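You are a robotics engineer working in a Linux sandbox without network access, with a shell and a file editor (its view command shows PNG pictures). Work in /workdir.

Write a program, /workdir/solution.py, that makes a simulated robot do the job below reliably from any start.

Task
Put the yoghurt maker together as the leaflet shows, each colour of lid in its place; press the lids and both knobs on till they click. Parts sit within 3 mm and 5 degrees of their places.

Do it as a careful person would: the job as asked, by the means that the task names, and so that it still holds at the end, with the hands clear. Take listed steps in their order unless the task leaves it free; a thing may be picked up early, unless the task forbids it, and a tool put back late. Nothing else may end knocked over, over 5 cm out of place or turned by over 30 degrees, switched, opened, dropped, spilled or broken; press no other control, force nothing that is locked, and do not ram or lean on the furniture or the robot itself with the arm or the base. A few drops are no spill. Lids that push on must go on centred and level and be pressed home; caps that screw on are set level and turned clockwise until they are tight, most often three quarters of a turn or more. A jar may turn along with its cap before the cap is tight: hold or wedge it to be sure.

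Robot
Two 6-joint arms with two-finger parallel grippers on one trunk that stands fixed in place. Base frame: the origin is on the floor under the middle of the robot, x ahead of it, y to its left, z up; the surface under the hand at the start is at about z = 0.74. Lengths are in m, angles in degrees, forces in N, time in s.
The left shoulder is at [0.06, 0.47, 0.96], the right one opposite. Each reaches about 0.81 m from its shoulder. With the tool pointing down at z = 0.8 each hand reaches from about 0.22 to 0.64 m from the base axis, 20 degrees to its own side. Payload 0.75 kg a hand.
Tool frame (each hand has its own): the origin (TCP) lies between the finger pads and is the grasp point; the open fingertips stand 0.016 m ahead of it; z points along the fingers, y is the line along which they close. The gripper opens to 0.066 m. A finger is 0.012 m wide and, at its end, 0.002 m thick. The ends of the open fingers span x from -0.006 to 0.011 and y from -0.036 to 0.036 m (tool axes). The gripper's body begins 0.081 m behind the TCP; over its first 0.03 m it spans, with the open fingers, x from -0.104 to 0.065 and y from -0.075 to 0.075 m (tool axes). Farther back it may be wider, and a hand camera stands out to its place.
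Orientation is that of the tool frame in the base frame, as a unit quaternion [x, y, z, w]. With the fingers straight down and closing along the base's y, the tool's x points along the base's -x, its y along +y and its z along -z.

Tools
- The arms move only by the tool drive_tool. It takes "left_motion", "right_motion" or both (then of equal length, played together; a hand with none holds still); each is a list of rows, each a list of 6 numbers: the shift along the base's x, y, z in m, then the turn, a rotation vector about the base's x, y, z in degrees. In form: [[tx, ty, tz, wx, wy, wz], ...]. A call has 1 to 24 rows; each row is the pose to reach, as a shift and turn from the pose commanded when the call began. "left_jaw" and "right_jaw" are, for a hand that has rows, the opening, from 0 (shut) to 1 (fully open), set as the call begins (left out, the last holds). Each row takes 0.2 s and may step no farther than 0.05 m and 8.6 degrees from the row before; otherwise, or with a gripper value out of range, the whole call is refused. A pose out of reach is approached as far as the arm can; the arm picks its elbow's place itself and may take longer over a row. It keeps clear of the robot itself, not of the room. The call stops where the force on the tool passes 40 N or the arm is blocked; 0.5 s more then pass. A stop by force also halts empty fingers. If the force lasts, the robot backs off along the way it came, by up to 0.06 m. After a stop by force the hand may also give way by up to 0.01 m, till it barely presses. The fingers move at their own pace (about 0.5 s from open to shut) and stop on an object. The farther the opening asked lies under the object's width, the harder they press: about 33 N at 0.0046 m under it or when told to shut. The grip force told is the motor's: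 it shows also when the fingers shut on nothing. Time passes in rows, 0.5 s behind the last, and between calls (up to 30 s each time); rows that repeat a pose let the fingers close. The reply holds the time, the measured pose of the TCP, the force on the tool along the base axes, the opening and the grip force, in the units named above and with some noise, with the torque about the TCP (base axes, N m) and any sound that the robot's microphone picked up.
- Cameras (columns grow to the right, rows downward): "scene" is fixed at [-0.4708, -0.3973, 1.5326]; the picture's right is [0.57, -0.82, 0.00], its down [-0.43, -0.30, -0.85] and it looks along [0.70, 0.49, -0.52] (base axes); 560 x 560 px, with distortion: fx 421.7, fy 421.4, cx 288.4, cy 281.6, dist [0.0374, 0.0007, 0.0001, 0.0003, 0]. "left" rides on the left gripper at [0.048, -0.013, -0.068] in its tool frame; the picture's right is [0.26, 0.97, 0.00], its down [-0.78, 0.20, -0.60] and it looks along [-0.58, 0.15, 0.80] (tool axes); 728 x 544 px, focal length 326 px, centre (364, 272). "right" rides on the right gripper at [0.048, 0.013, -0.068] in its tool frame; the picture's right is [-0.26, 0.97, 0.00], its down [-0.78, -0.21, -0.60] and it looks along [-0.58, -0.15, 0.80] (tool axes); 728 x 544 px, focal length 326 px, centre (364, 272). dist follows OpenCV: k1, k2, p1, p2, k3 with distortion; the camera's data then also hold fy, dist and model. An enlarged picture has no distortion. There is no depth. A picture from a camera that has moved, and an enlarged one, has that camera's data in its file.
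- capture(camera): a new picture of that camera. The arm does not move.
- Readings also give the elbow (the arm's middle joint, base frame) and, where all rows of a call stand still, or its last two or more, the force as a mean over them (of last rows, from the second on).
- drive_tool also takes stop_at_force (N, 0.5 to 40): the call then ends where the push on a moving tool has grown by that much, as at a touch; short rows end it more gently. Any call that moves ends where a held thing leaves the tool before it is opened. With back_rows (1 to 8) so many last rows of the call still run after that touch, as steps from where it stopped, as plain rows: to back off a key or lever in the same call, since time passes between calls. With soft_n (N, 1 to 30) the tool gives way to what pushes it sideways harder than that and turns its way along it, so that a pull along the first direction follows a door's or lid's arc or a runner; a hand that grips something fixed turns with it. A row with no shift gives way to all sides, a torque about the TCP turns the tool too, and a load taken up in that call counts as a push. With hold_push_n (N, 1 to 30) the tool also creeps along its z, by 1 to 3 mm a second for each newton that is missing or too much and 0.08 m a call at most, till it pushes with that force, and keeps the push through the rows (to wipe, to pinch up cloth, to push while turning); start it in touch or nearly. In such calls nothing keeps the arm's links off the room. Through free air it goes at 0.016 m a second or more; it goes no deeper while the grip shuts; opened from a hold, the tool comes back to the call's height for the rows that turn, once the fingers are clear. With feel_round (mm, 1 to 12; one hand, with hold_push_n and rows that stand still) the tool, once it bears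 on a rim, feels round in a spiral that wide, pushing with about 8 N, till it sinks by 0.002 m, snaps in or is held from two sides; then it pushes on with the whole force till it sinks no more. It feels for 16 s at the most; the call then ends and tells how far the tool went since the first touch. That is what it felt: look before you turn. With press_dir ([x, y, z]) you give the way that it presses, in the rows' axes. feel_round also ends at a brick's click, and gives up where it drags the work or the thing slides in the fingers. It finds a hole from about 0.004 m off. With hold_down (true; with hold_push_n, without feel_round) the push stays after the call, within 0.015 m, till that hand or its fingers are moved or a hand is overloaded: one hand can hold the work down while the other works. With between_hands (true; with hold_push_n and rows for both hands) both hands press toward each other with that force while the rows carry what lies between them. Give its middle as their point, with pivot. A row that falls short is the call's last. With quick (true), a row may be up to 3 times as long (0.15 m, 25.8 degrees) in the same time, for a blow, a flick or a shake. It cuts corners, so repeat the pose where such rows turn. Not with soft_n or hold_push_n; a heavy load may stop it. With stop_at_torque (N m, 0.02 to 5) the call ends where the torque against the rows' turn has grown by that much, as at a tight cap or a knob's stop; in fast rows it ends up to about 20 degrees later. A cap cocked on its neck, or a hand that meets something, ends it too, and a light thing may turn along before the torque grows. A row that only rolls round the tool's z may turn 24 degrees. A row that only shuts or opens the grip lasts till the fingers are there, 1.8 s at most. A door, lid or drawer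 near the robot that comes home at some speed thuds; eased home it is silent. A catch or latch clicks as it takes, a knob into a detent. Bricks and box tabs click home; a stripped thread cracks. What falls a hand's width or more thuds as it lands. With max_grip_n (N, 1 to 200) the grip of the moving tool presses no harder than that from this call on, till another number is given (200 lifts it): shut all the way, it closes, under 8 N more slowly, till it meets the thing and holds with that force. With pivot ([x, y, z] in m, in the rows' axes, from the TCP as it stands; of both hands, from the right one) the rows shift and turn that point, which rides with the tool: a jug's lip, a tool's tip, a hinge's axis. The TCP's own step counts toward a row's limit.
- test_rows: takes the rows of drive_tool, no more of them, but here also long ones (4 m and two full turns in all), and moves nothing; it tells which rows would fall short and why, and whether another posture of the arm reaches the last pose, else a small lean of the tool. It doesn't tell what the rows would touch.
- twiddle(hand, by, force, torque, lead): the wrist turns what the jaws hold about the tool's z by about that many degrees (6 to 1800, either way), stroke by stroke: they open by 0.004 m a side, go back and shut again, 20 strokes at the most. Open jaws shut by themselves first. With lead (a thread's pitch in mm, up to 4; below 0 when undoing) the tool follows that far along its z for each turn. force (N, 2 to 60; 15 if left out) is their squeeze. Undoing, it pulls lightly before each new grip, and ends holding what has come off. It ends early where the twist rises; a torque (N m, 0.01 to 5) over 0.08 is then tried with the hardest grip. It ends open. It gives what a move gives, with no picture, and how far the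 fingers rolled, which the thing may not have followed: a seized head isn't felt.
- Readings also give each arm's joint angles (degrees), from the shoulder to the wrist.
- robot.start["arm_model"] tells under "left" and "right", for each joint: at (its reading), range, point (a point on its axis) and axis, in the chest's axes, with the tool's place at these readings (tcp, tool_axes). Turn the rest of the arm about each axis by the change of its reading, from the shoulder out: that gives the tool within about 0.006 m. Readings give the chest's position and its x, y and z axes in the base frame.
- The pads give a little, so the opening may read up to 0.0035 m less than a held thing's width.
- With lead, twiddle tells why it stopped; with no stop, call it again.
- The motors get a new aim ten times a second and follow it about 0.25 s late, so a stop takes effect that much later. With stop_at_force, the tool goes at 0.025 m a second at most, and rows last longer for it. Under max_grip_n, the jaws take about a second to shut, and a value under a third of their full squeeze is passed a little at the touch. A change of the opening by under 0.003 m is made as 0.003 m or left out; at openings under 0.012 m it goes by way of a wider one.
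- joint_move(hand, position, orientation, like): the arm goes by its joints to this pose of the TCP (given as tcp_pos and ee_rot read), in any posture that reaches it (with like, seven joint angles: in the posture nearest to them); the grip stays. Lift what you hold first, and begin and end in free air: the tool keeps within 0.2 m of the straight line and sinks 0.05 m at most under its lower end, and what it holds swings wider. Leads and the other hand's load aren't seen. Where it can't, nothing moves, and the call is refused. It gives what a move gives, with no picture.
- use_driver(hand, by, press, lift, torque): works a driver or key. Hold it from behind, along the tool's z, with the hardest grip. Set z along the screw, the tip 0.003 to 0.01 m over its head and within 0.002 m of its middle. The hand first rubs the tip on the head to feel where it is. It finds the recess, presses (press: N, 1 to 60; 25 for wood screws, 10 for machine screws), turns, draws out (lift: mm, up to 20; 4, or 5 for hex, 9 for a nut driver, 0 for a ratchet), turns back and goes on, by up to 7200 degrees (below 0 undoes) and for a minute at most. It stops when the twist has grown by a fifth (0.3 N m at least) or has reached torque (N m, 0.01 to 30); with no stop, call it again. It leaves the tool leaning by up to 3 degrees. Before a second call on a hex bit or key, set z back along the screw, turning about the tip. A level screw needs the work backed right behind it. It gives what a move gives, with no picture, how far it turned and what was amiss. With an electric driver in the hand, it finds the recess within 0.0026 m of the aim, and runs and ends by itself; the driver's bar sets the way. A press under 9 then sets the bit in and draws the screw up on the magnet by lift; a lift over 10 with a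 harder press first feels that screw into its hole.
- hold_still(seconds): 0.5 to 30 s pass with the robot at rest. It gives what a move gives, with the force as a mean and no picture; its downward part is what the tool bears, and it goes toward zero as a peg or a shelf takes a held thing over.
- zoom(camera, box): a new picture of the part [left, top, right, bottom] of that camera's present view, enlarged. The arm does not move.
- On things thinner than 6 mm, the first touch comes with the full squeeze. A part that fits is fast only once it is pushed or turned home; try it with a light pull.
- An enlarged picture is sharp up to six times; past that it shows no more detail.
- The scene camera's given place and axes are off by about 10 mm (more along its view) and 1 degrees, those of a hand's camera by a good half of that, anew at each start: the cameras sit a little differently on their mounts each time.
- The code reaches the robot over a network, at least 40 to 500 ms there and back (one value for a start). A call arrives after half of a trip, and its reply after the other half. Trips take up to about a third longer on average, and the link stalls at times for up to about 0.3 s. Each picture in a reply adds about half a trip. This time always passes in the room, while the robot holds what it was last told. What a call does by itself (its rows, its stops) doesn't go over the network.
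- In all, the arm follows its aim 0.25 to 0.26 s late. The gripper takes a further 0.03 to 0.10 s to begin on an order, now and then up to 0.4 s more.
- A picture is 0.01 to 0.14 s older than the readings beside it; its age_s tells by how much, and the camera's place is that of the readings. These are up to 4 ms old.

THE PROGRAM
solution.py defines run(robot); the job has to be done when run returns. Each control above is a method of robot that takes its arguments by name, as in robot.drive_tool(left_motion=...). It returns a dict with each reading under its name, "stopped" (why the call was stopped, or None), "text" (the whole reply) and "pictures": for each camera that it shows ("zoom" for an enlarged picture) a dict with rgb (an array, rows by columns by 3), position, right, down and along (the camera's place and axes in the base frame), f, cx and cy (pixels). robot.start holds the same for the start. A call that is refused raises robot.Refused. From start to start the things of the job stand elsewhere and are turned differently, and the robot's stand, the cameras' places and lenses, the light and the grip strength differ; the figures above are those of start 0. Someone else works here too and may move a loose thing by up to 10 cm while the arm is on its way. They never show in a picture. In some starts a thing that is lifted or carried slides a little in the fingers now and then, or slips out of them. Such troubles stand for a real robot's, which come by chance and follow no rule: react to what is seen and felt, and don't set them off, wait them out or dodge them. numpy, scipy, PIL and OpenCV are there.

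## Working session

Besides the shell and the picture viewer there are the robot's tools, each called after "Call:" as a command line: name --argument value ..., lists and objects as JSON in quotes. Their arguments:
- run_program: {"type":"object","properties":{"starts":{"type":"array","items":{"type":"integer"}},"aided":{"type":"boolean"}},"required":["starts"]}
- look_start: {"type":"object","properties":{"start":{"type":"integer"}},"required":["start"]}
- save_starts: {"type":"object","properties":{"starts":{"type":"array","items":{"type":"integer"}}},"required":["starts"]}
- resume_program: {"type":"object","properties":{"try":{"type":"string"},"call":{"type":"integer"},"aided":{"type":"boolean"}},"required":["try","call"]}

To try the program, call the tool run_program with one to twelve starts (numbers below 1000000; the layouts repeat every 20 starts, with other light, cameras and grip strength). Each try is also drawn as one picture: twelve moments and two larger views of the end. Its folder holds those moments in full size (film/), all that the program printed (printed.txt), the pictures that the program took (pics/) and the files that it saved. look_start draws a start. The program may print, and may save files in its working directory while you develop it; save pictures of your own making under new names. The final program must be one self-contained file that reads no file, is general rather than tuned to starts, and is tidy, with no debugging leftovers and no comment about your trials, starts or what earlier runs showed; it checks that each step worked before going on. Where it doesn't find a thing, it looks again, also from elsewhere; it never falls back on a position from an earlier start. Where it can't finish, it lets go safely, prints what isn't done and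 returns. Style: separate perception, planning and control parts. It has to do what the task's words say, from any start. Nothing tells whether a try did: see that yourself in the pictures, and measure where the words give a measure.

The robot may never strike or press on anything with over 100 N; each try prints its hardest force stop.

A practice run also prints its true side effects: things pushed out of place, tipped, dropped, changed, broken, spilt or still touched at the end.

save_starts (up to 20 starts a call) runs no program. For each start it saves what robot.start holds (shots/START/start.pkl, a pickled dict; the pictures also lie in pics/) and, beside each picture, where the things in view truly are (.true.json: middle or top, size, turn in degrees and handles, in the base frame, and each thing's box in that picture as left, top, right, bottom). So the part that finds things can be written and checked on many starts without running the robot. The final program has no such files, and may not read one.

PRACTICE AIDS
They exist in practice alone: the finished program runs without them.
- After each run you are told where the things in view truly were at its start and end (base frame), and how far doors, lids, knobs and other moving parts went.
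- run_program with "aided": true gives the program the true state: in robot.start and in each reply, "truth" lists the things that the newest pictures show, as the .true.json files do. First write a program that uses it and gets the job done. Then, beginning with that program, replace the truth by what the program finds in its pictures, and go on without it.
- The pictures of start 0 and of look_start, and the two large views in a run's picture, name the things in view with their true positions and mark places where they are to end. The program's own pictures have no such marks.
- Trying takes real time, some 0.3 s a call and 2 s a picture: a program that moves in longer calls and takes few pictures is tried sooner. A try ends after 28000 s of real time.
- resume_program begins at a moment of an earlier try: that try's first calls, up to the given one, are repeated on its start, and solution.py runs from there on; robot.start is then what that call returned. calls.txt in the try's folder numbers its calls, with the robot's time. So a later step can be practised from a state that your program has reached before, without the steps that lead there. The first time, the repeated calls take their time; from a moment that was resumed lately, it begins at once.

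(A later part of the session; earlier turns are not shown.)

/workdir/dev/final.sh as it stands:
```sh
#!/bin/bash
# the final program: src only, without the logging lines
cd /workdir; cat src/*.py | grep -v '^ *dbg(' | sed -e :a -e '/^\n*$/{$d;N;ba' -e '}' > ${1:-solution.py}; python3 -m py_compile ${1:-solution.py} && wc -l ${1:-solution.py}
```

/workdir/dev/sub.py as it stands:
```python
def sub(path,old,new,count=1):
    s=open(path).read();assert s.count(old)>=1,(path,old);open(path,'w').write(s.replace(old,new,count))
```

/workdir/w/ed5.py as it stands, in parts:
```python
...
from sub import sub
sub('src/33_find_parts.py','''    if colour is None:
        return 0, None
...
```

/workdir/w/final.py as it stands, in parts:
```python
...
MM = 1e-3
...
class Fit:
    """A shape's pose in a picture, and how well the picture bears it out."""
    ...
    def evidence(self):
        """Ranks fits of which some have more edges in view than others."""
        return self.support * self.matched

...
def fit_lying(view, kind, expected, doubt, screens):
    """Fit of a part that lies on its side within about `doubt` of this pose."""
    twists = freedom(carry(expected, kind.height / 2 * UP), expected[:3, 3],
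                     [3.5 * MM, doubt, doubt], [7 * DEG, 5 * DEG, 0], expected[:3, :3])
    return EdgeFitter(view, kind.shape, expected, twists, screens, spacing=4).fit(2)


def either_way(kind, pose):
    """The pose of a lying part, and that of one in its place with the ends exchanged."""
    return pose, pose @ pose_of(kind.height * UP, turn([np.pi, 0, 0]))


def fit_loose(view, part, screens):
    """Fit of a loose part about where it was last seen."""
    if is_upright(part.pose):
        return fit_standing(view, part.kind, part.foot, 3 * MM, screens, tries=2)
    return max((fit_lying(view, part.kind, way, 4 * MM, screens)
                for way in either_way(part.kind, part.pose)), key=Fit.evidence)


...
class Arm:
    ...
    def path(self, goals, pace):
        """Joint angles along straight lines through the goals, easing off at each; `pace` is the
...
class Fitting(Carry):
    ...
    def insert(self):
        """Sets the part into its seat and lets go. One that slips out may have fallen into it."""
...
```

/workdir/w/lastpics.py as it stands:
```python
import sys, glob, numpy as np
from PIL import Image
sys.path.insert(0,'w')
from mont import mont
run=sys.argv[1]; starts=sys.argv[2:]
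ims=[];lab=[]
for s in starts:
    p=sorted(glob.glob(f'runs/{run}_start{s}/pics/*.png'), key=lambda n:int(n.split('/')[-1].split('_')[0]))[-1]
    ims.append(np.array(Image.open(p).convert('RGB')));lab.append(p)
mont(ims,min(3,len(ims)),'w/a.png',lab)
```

View /workdir/w/a.png

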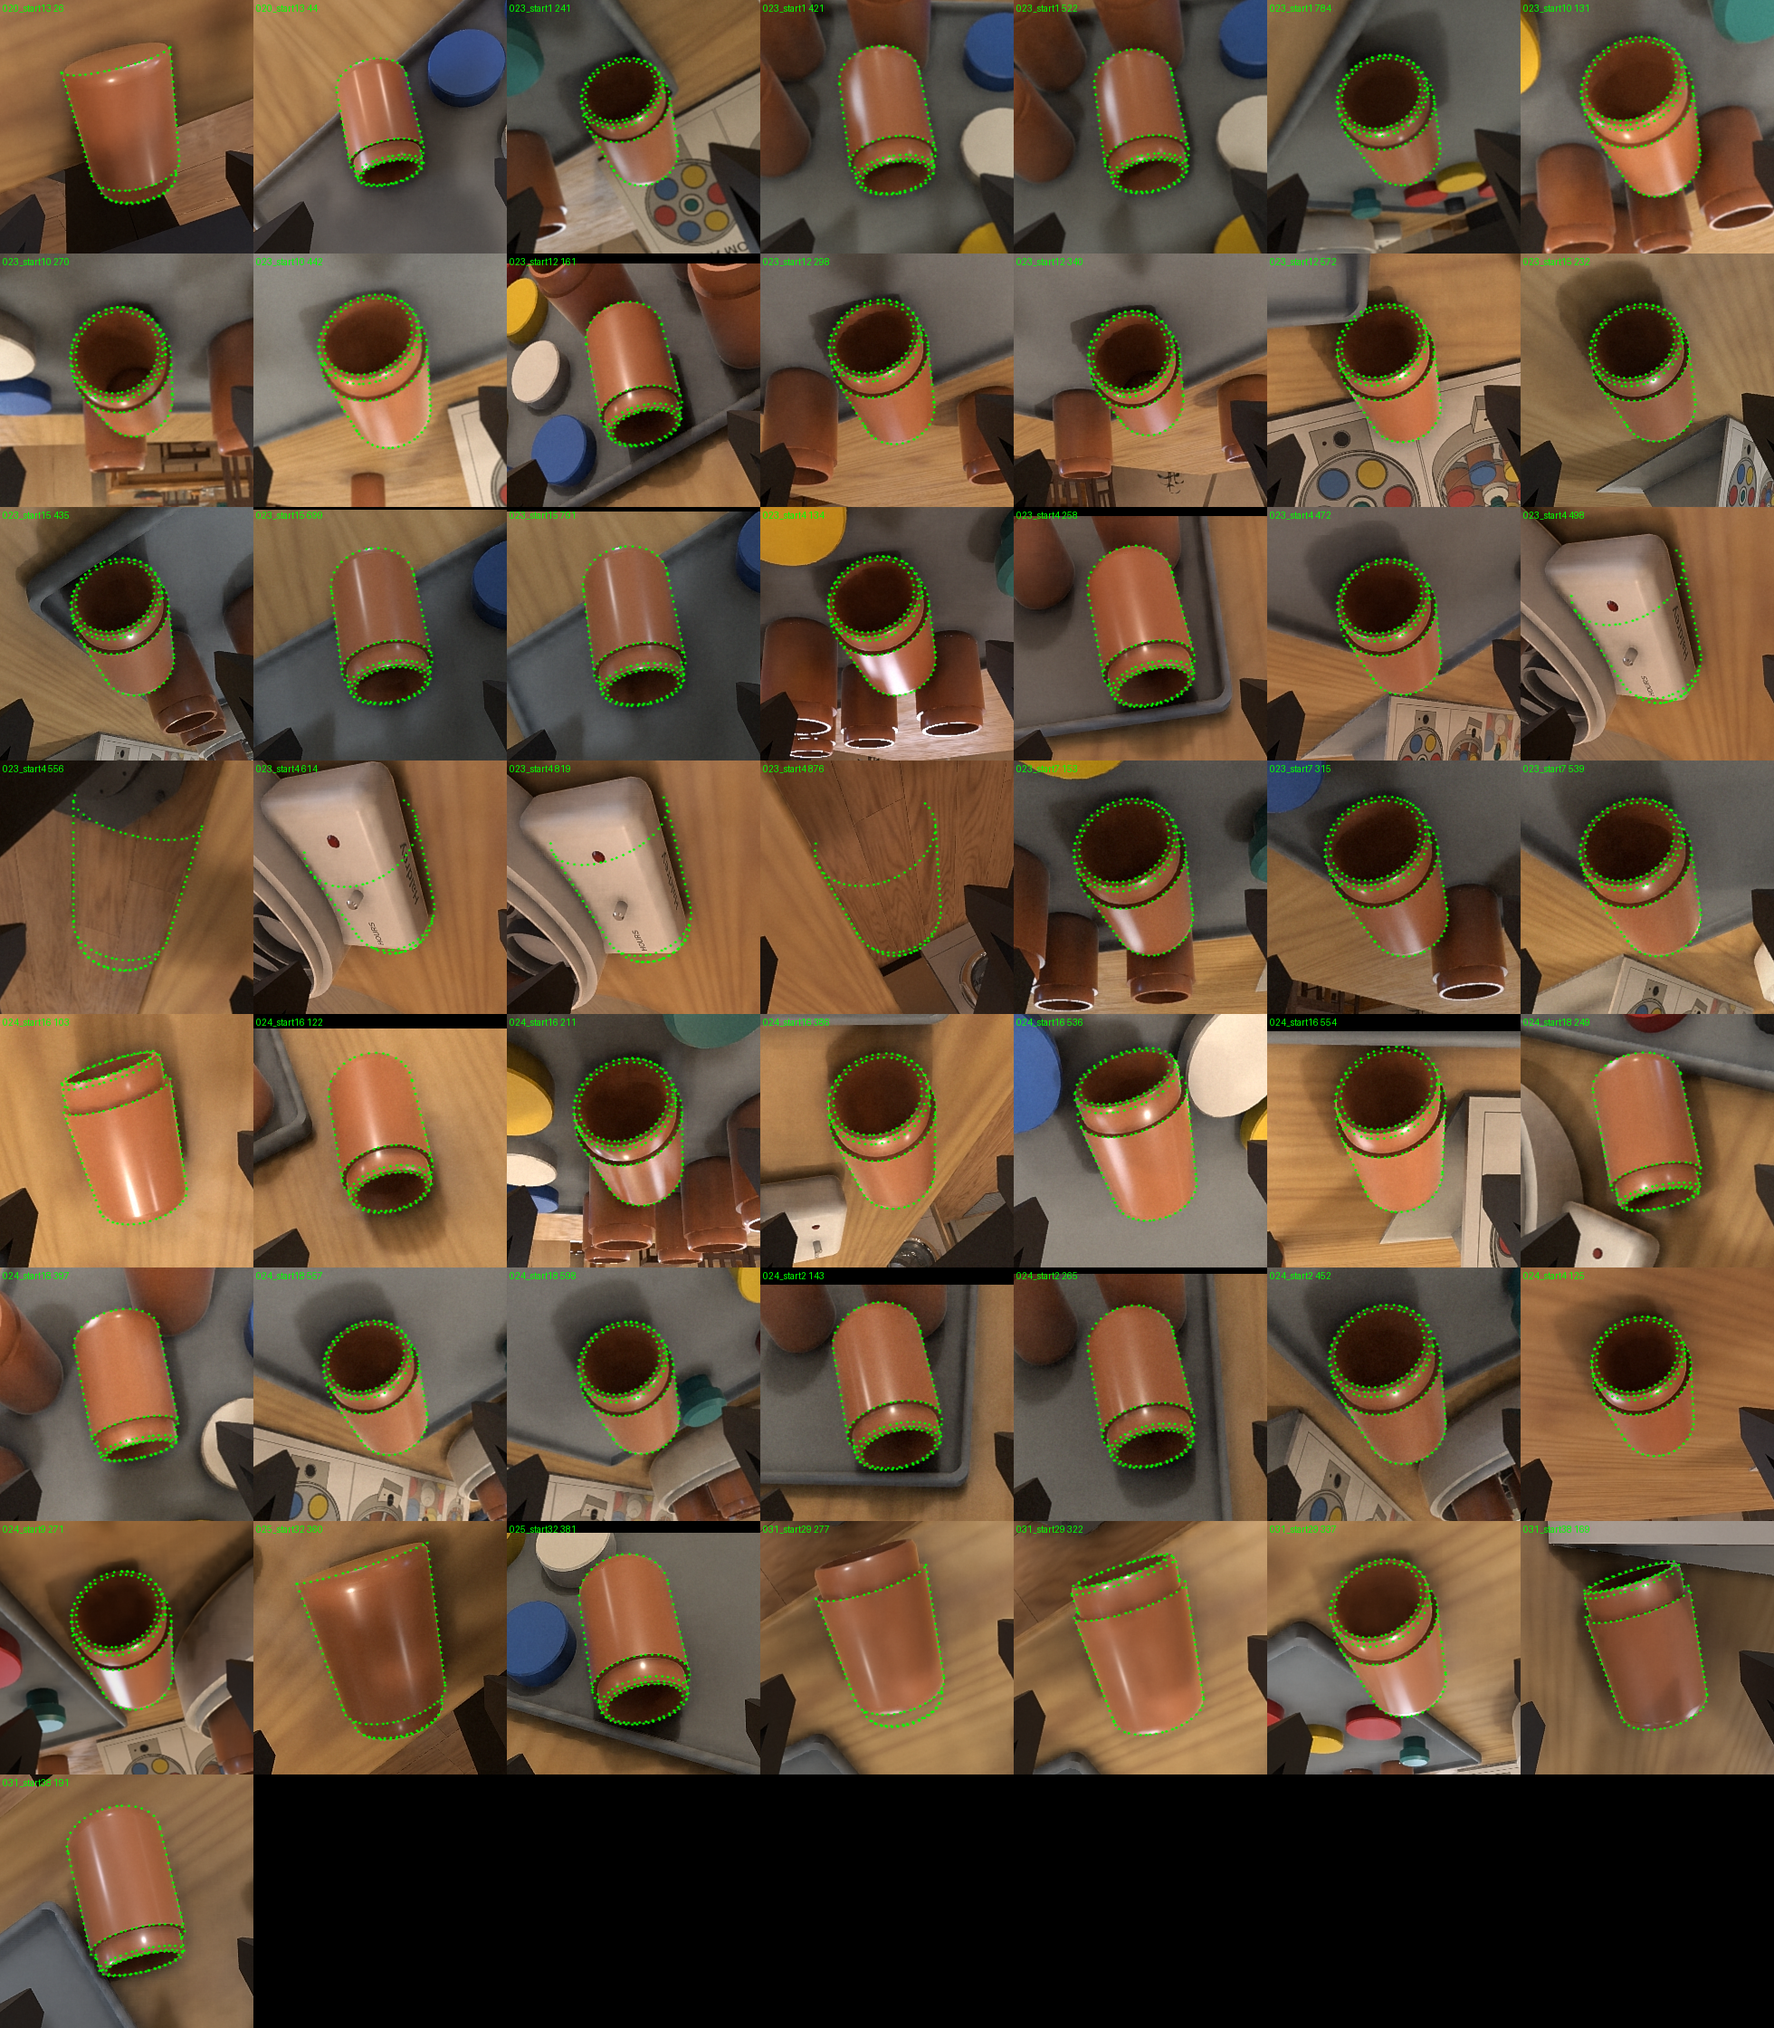

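```bash
cd /workdir && python - <<'E'
import sys; sys.path.insert(0,'dev')
from sub import sub
sub('src/33_find_parts.py','''    """Fit of a loose part about where it was last seen."""
''','''    """Fit of a loose part about where it was last seen. It takes much better evidence to
    exchange the ends of one that lies."""
''')
sub('src/33_find_parts.py','''    return max((fit_lying(view, part.kind, way, 4 * MM, screens)
                for way in either_way(part.kind, part.pose)), key=Fit.evidence)
''','''    same, other = (fit_lying(view, part.kind, way, 4 * MM, screens)
                   for way in either_way(part.kind, part.pose))
    return other if other.evidence() > 1.6 * same.evidence() else same
''')
E
dev/final.sh; diff w/final.py solution.py; awk 'length>100' solution.py | wc -l; grep -n 'dbg\|truth' solution.py | head; python -m pyflakes solution.py 2>/dev/null; cp -r src w/src_033; cp solution.py w/final2.py
```

```text
2334 solution.py
948c948,949
<     """Fit of a loose part about where it was last seen."""
---
>     """Fit of a loose part about where it was last seen. It takes much better evidence to
>     exchange the ends of one that lies."""
951,952c952,954
<     return max((fit_lying(view, part.kind, way, 4 * MM, screens)
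<                 for way in either_way(part.kind, part.pose)), key=Fit.evidence)
---
>     same, other = (fit_lying(view, part.kind, way, 4 * MM, screens)
>                    for way in either_way(part.kind, part.pose))
>     return other if other.evidence() > 1.6 * same.evidence() else same
2120c2122,2123
<     PUSHES = (30, 35, 35)       # N, till the part clicks
---
>     PUSHES = (13, 16, 19)           # N, as much as the grip passes on without sliding
>     TOP_PUSHES = (20, 25, 30, 35)   # N, with the fingertips
2180c2183,2185
<         """Presses the part till it clicks, or eases it down; tells whether it is to stay."""
---
>         """Eases the part down or, if it is to click, presses a little harder each time till it
>         does. Fingers that slide on it would squeeze it out, so that ends the pressing too.
>         Tells whether the part is to stay."""
2187c2192,2193
<             if self.clicked() if kind.clicks else self.foot[2] < home[2] + 2 * MM:
---
>             self.check_grip()
>             if self.clicked() or self.foot[2] < home[2] + (-3 if kind.clicks else 2) * MM:
2195c2201
<         for force in (*self.PUSHES, None):
---
>         for tries_left in (3, 2, 1, 0):
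2201c2207
<             if force is None:
---
>             if not tries_left:
2207c2213
<                 self.press_top(pose, force)
---
>                 self.press_top(pose)
2214a2221,2222
>             if seat.under and self.surveyor.inspect(self.arm, seat.under) is None:
>                 seat.under.filled = False
2217,2218c2225,2226
<     def press_top(self, pose, force):
<         """Presses on the middle of the part with the shut fingers."""
---
>     def press_top(self, pose):
>         """Presses on the middle of the part with the shut fingers, harder till it clicks."""
2226c2234,2237
<         arm.press(low, tip, force)
---
>         for force in self.TOP_PUSHES:
>             arm.press(low, tip, force)
>             if self.clicked():
>                 break
0
```

Call:
run_program --starts '[114,115,116,117,118,119,130]'

```text
start 114: the program ran to its end; ended at 1346 s after 782 calls; force stops 0; side effects: none; picture: runs/033_start114/film.png
truly, at the start (base frame, m): yoghurt maker middle [0.5, 0.123, 0.768], turned -87.0 degrees; stoneware jar middle [0.59, -0.19, 0.777], turned 180.0 degrees; stoneware jar middle [0.59, -0.26, 0.777], turned 180.0 degrees; stoneware jar middle [0.52, -0.19, 0.777], turned 180.0 degrees; stoneware jar middle [0.52, -0.26, 0.777], turned 180.0 degrees; stoneware jar middle [0.59, -0.12, 0.777], turned 180.0 degrees; stoneware jar middle [0.52, -0.12, 0.777], turned 180.0 degrees; stoneware jar middle [0.59, -0.05, 0.777], turned 180.0 degrees; yoghurt maker dome middle [0.503, 0.384, 0.775], turned -98.0 degrees; jar lid middle [0.45, -0.19, 0.752], turned 180.0 degrees; jar lid middle [0.38, -0.12, 0.752], turned 180.0 degrees; jar lid middle [0.45, -0.26, 0.752], turned 180.0 degrees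; jar lid middle [0.38, -0.19, 0.752], turned 180.0 degrees; jar lid middle [0.45, -0.05, 0.752], turned 180.0 degrees; jar lid middle [0.45, -0.12, 0.752], turned 180.0 degrees; jar lid middle [0.38, -0.26, 0.752], turned 180.0 degrees
truly, at the end (base frame, m): yoghurt maker middle [0.5, 0.123, 0.768], turned -87.0 degrees; stoneware jar middle [0.467, 0.088, 0.801], turned -124.0 degrees; stoneware jar middle [0.522, 0.124, 0.801], turned -124.0 degrees; stoneware jar middle [0.525, 0.06, 0.801], turned -141.0 degrees; stoneware jar middle [0.576, 0.16, 0.801], turned -131.0 degrees; stoneware jar middle [0.519, 0.189, 0.801], turned -142.0 degrees; stoneware jar middle [0.58, 0.095, 0.801], turned -138.0 degrees; yoghurt maker dome middle [0.522, 0.124, 0.823], turned -123.0 degrees; jar lid middle [0.522, 0.124, 0.828], turned -124.0 degrees; jar lid middle [0.519, 0.189, 0.828], turned -132.0 degrees; jar lid middle [0.467, 0.088, 0.828], turned -110.0 degrees; jar lid middle [0.463, 0.153, 0.828], turned -131.0 degrees; jar lid middle [0.525, 0.06, 0.828], turned -168.0 degrees; jar lid middle [0.576, 0.16, 0.828], turned -141.0 degrees; jar lid middle [0.58, 0.095, 0.828], turned -140.0 degrees; dome knob middle [0.522, 0.124, 0.86], turned -142.0 degrees
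The yoghurt maker is put together.

start 115: the program ran to its end; ended at 857 s after 527 calls; force stops 0; side effects: none; picture: runs/033_start115/film.png
truly, at the start (base frame, m): yoghurt maker middle [0.405, 0.019, 0.768], turned -89.0 degrees; stoneware jar middle [0.49, -0.29, 0.777], turned -180.0 degrees; stoneware jar middle [0.49, -0.36, 0.777], turned -180.0 degrees; stoneware jar middle [0.42, -0.29, 0.777], turned -180.0 degrees; stoneware jar middle [0.42, -0.36, 0.777], turned -180.0 degrees; stoneware jar middle [0.49, -0.22, 0.777], turned -180.0 degrees; stoneware jar middle [0.42, -0.22, 0.777], turned -180.0 degrees; stoneware jar middle [0.635, -0.364, 0.771], turned -179.0 degrees; yoghurt maker dome middle [0.362, 0.251, 0.775], turned 86.0 degrees; jar lid middle [0.35, -0.29, 0.752], turned -180.0 degrees; jar lid middle [0.28, -0.22, 0.752], turned 180.0 degrees; jar lid middle [0.35, -0.36, 0.752], turned -180.0 degrees; jar lid middle [0.28, -0.29, 0.752], turned 180.0 degrees; jar lid middle [0.35, -0.15, 0.752], turned -180.0 degrees; jar lid middle [0.35, -0.22, 0.752], turned -180.0 degrees; jar lid middle [0.28, -0.36, 0.752], turned -180.0 degrees
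truly, at the end (base frame, m): yoghurt maker middle [0.405, 0.019, 0.768], turned -89.0 degrees; stoneware jar middle [0.426, 0.084, 0.801], turned -119.0 degrees; stoneware jar middle [0.37, 0.05, 0.801], turned -148.0 degrees; stoneware jar middle [0.428, -0.046, 0.801], turned -172.0 degrees; stoneware jar middle [0.371, -0.014, 0.801], turned -176.0 degrees; stoneware jar middle [0.483, 0.054, 0.801], turned -122.0 degrees; stoneware jar middle [0.426, 0.019, 0.801], turned 175.0 degrees; stoneware jar middle [0.484, -0.013, 0.801], turned -143.0 degrees; yoghurt maker dome middle [0.426, 0.02, 0.823], turned 72.0 degrees; jar lid middle [0.426, 0.019, 0.828], turned -170.0 degrees; jar lid middle [0.426, 0.084, 0.828], turned 139.0 degrees; jar lid middle [0.484, -0.013, 0.828], turned 159.0 degrees; jar lid middle [0.37, 0.05, 0.828], turned -160.0 degrees; jar lid middle [0.428, -0.046, 0.828], turned -179.0 degrees; jar lid middle [0.483, 0.054, 0.828], turned 154.0 degrees; jar lid middle [0.371, -0.014, 0.828], turned -163.0 degrees
The yoghurt maker is put together.

start 116: the program ran to its end; ended at 1087 s after 629 calls; force stops 0; side effects: none; picture: runs/033_start116/film.png
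truly, at the start (base frame, m): yoghurt maker middle [0.448, 0.035, 0.768], turned -90.0 degrees; stoneware jar middle [0.54, -0.29, 0.777], turned 180.0 degrees; stoneware jar middle [0.54, -0.36, 0.777], turned 180.0 degrees; stoneware jar middle [0.47, -0.29, 0.777], turned 180.0 degrees; stoneware jar middle [0.47, -0.36, 0.777], turned 180.0 degrees; stoneware jar middle [0.54, -0.22, 0.777], turned 180.0 degrees; stoneware jar middle [0.47, -0.22, 0.777], turned 180.0 degrees; stoneware jar middle [0.672, -0.41, 0.771], turned -67.0 degrees; yoghurt maker dome middle [0.446, 0.286, 0.775], turned -68.0 degrees; jar lid middle [0.4, -0.29, 0.752], turned 180.0 degrees; jar lid middle [0.33, -0.22, 0.752], turned 180.0 degrees; jar lid middle [0.4, -0.36, 0.752], turned 180.0 degrees; jar lid middle [0.33, -0.29, 0.752], turned 180.0 degrees; jar lid middle [0.4, -0.15, 0.752], turned 180.0 degrees; jar lid middle [0.4, -0.22, 0.752], turned 180.0 degrees; jar lid middle [0.33, -0.36, 0.752], turned 180.0 degrees
truly, at the end (base frame, m): yoghurt maker middle [0.448, 0.035, 0.768], turned -89.0 degrees; stoneware jar middle [0.469, 0.1, 0.801], turned -138.0 degrees; stoneware jar middle [0.412, 0.067, 0.801], turned -139.0 degrees; stoneware jar middle [0.469, 0.035, 0.801], turned -153.0 degrees; stoneware jar middle [0.47, -0.03, 0.801], turned -159.0 degrees; stoneware jar middle [0.413, 0.002, 0.801], turned 169.0 degrees; stoneware jar middle [0.526, 0.068, 0.801], turned -141.0 degrees; stoneware jar middle [0.526, 0.003, 0.801], turned -27.0 degrees; yoghurt maker dome middle [0.468, 0.035, 0.823], turned -90.0 degrees; jar lid middle [0.469, 0.035, 0.828], turned -119.0 degrees; jar lid middle [0.469, 0.1, 0.828], turned -129.0 degrees; jar lid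 middle [0.526, 0.003, 0.828], turned 174.0 degrees; jar lid middle [0.412, 0.067, 0.828], turned -132.0 degrees; jar lid middle [0.47, -0.03, 0.828], turned 171.0 degrees; jar lid middle [0.526, 0.068, 0.828], turned -132.0 degrees; jar lid middle [0.413, 0.002, 0.828], turned -174.0 degrees
The yoghurt maker is put together.

start 117: the program ran to its end; ended at 1273 s after 773 calls; force stops 0; side effects: none; picture: runs/033_start117/film.png
truly, at the start (base frame, m): yoghurt maker middle [0.443, 0.172, 0.768], turned -89.0 degrees; stoneware jar middle [0.54, -0.14, 0.777], turned -180.0 degrees; stoneware jar middle [0.54, -0.21, 0.777], turned -180.0 degrees; stoneware jar middle [0.47, -0.14, 0.777], turned -180.0 degrees; stoneware jar middle [0.47, -0.21, 0.777], turned -180.0 degrees; stoneware jar middle [0.54, -0.07, 0.777], turned -180.0 degrees; stoneware jar middle [0.47, -0.07, 0.777], turned -180.0 degrees; stoneware jar middle [0.54, 0.0, 0.777], turned -180.0 degrees; yoghurt maker dome middle [0.462, 0.434, 0.775], turned -83.0 degrees; jar lid middle [0.4, -0.14, 0.752], turned -180.0 degrees; jar lid middle [0.33, -0.07, 0.752], turned 180.0 degrees; jar lid middle [0.4, -0.21, 0.752], turned -180.0 degrees; jar lid middle [0.33, -0.14, 0.752], turned 180.0 degrees; jar lid middle [0.4, 0.0, 0.752], turned -180.0 degrees; jar lid middle [0.4, -0.07, 0.752], turned -180.0 degrees; jar lid middle [0.33, -0.21, 0.752], turned 180.0 degrees
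truly, at the end (base frame, m): yoghurt maker middle [0.443, 0.172, 0.768], turned -89.0 degrees; stoneware jar middle [0.409, 0.139, 0.801], turned -114.0 degrees; stoneware jar middle [0.465, 0.173, 0.801], turned -125.0 degrees; stoneware jar middle [0.466, 0.108, 0.801], turned -117.0 degrees; stoneware jar middle [0.521, 0.207, 0.801], turned -134.0 degrees; stoneware jar middle [0.463, 0.238, 0.801], turned -143.0 degrees; stoneware jar middle [0.521, 0.142, 0.801], turned -139.0 degrees; stoneware jar middle [0.409, 0.204, 0.801], turned -148.0 degrees; yoghurt maker dome middle [0.464, 0.172, 0.823], turned -113.0 degrees; jar lid middle [0.465, 0.173, 0.828], turned -143.0 degrees; jar lid middle [0.463, 0.238, 0.828], turned -147.0 degrees; jar lid middle [0.409, 0.139, 0.828], turned -131.0 degrees; jar lid middle [0.409, 0.204, 0.828], turned -147.0 degrees; jar lid middle [0.466, 0.108, 0.828], turned -156.0 degrees; jar lid middle [0.521, 0.207, 0.828], turned -153.0 degrees; jar lid middle [0.521, 0.142, 0.828], turned -139.0 degrees
Looking again: something is in the way under the jar.
The yoghurt maker is put together.

start 118: the program ran to its end; ended at 1056 s after 624 calls; force stops 0; side effects: none; picture: runs/033_start118/film.png
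truly, at the start (base frame, m): yoghurt maker middle [0.47, 0.024, 0.768], turned -92.0 degrees; stoneware jar middle [0.54, -0.29, 0.777], turned -180.0 degrees; stoneware jar middle [0.54, -0.36, 0.777], turned -180.0 degrees; stoneware jar middle [0.47, -0.29, 0.777], turned -180.0 degrees; stoneware jar middle [0.47, -0.36, 0.777], turned -180.0 degrees; stoneware jar middle [0.54, -0.22, 0.777], turned -180.0 degrees; stoneware jar middle [0.47, -0.22, 0.777], turned -180.0 degrees; stoneware jar middle [0.696, -0.34, 0.771], turned -46.0 degrees; yoghurt maker dome middle [0.452, 0.272, 0.775], turned 15.0 degrees; jar lid middle [0.4, -0.29, 0.752], turned -180.0 degrees; jar lid middle [0.33, -0.22, 0.752], turned 180.0 degrees; jar lid middle [0.4, -0.36, 0.752], turned -180.0 degrees; jar lid middle [0.33, -0.29, 0.752], turned 180.0 degrees; jar lid middle [0.4, -0.15, 0.752], turned -180.0 degrees; jar lid middle [0.4, -0.22, 0.752], turned -180.0 degrees; jar lid middle [0.33, -0.36, 0.752], turned -180.0 degrees
truly, at the end (base frame, m): yoghurt maker middle [0.469, 0.023, 0.768], turned -91.0 degrees; stoneware jar middle [0.489, -0.043, 0.801], turned -168.0 degrees; stoneware jar middle [0.49, 0.022, 0.801], turned -164.0 degrees; stoneware jar middle [0.492, 0.088, 0.801], turned -136.0 degrees; stoneware jar middle [0.435, 0.056, 0.801], turned -115.0 degrees; stoneware jar middle [0.434, -0.009, 0.801], turned 178.0 degrees; stoneware jar middle [0.547, 0.055, 0.801], turned -142.0 degrees; stoneware jar middle [0.546, -0.011, 0.801], turned -13.0 degrees; yoghurt maker dome middle [0.491, 0.024, 0.823], turned -4.0 degrees; jar lid middle [0.49, 0.022, 0.828], turned 152.0 degrees; jar lid middle [0.492, 0.088, 0.828], turned -132.0 degrees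; jar lid middle [0.434, -0.009, 0.828], turned -160.0 degrees; jar lid middle [0.547, 0.055, 0.828], turned -142.0 degrees; jar lid middle [0.489, -0.043, 0.828], turned -177.0 degrees; jar lid middle [0.435, 0.056, 0.828], turned -151.0 degrees; jar lid middle [0.546, -0.011, 0.828], turned 129.0 degrees
Looking again: the jar has slipped from the fingers.
The yoghurt maker is put together.

start 119: the program ran to its end; ended at 1206 s after 712 calls; force stops 0; side effects: none; picture: runs/033_start119/film.png
truly, at the start (base frame, m): yoghurt maker middle [0.429, 0.049, 0.768], turned -89.0 degrees; stoneware jar middle [0.54, -0.29, 0.777], turned 180.0 degrees; stoneware jar middle [0.54, -0.36, 0.777], turned 180.0 degrees; stoneware jar middle [0.47, -0.29, 0.777], turned 180.0 degrees; stoneware jar middle [0.47, -0.36, 0.777], turned 180.0 degrees; stoneware jar middle [0.54, -0.22, 0.777], turned 180.0 degrees; stoneware jar middle [0.47, -0.22, 0.777], turned 180.0 degrees; stoneware jar middle [0.61, -0.342, 0.771], turned -174.0 degrees; yoghurt maker dome middle [0.459, 0.339, 0.775], turned 104.0 degrees; jar lid middle [0.4, -0.29, 0.752], turned 180.0 degrees; jar lid middle [0.33, -0.22, 0.752], turned 180.0 degrees; jar lid middle [0.4, -0.36, 0.752], turned 180.0 degrees; jar lid middle [0.33, -0.29, 0.752], turned 180.0 degrees; jar lid middle [0.4, -0.15, 0.752], turned 180.0 degrees; jar lid middle [0.4, -0.22, 0.752], turned 180.0 degrees; jar lid middle [0.33, -0.36, 0.752], turned 180.0 degrees
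truly, at the end (base frame, m): yoghurt maker middle [0.429, 0.049, 0.768], turned -89.0 degrees; stoneware jar middle [0.452, 0.05, 0.801], turned -148.0 degrees; stoneware jar middle [0.508, 0.018, 0.801], turned -156.0 degrees; stoneware jar middle [0.449, 0.115, 0.801], turned -132.0 degrees; stoneware jar middle [0.394, 0.08, 0.801], turned -137.0 degrees; stoneware jar middle [0.396, 0.015, 0.801], turned -178.0 degrees; stoneware jar middle [0.507, 0.083, 0.801], turned -140.0 degrees; stoneware jar middle [0.452, -0.016, 0.801], turned -138.0 degrees; yoghurt maker dome middle [0.451, 0.05, 0.823], turned 75.0 degrees; jar lid middle [0.452, 0.05, 0.828], turned -130.0 degrees; jar lid middle [0.452, -0.016, 0.828], turned 171.0 degrees; jar lid middle [0.396, 0.015, 0.828], turned -156.0 degrees; jar lid middle [0.507, 0.083, 0.828], turned -130.0 degrees; jar lid middle [0.449, 0.115, 0.828], turned -140.0 degrees; jar lid middle [0.394, 0.08, 0.828], turned -137.0 degrees; jar lid middle [0.508, 0.018, 0.828], turned -123.0 degrees
Looking again: the timer knob has gone from its place.
The yoghurt maker is put together.

start 130: the program ran to its end; ended at 891 s after 556 calls; force stops 0; side effects: none; picture: runs/033_start130/film.png
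truly, at the start (base frame, m): yoghurt maker middle [0.51, -0.021, 0.768], turned -95.0 degrees; stoneware jar middle [0.59, -0.34, 0.777], turned 180.0 degrees; stoneware jar middle [0.59, -0.41, 0.777], turned 180.0 degrees; stoneware jar middle [0.52, -0.34, 0.777], turned 180.0 degrees; stoneware jar middle [0.52, -0.41, 0.777], turned 180.0 degrees; stoneware jar middle [0.59, -0.27, 0.777], turned 180.0 degrees; stoneware jar middle [0.52, -0.27, 0.777], turned 180.0 degrees; stoneware jar middle [0.733, -0.331, 0.771], turned 168.0 degrees; yoghurt maker dome middle [0.481, 0.329, 0.775], turned 90.0 degrees; jar lid middle [0.45, -0.34, 0.752], turned 180.0 degrees; jar lid middle [0.38, -0.27, 0.752], turned 180.0 degrees; jar lid middle [0.45, -0.41, 0.752], turned 180.0 degrees; jar lid middle [0.38, -0.34, 0.752], turned 180.0 degrees; jar lid middle [0.45, -0.2, 0.752], turned 180.0 degrees; jar lid middle [0.45, -0.27, 0.752], turned 180.0 degrees; jar lid middle [0.38, -0.41, 0.752], turned 180.0 degrees
truly, at the end (base frame, m): yoghurt maker middle [0.51, -0.021, 0.768], turned -95.0 degrees; stoneware jar middle [0.526, -0.089, 0.801], turned -167.0 degrees; stoneware jar middle [0.478, 0.015, 0.801], turned -174.0 degrees; stoneware jar middle [0.532, -0.023, 0.801], turned -178.0 degrees; stoneware jar middle [0.585, -0.061, 0.801], turned -160.0 degrees; stoneware jar middle [0.472, -0.051, 0.801], turned -167.0 degrees; stoneware jar middle [0.537, 0.041, 0.801], turned -132.0 degrees; stoneware jar middle [0.591, 0.004, 0.801], turned -162.0 degrees; yoghurt maker dome middle [0.532, -0.024, 0.823], turned 112.0 degrees; jar lid middle [0.532, -0.023, 0.828], turned -142.0 degrees; jar lid middle [0.526, -0.089, 0.828], turned -173.0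 degrees; jar lid middle [0.585, -0.061, 0.828], turned -114.0 degrees; jar lid middle [0.478, 0.015, 0.828], turned 159.0 degrees; jar lid middle [0.537, 0.041, 0.828], turned -120.0 degrees; jar lid middle [0.591, 0.004, 0.828], turned 135.0 degrees; jar lid middle [0.472, -0.051, 0.828], turned -160.0 degrees
The yoghurt maker is put together.
```

```bash
cd /workdir; rm -f w/a.png; python w/lastpics.py 033 114 115 116 117 118 119 130; cp w/a.png w/b.png; cat runs/033_start117/printed.txt
```

```text
Looking again: something is in the way under the jar.
The yoghurt maker is put together.
```

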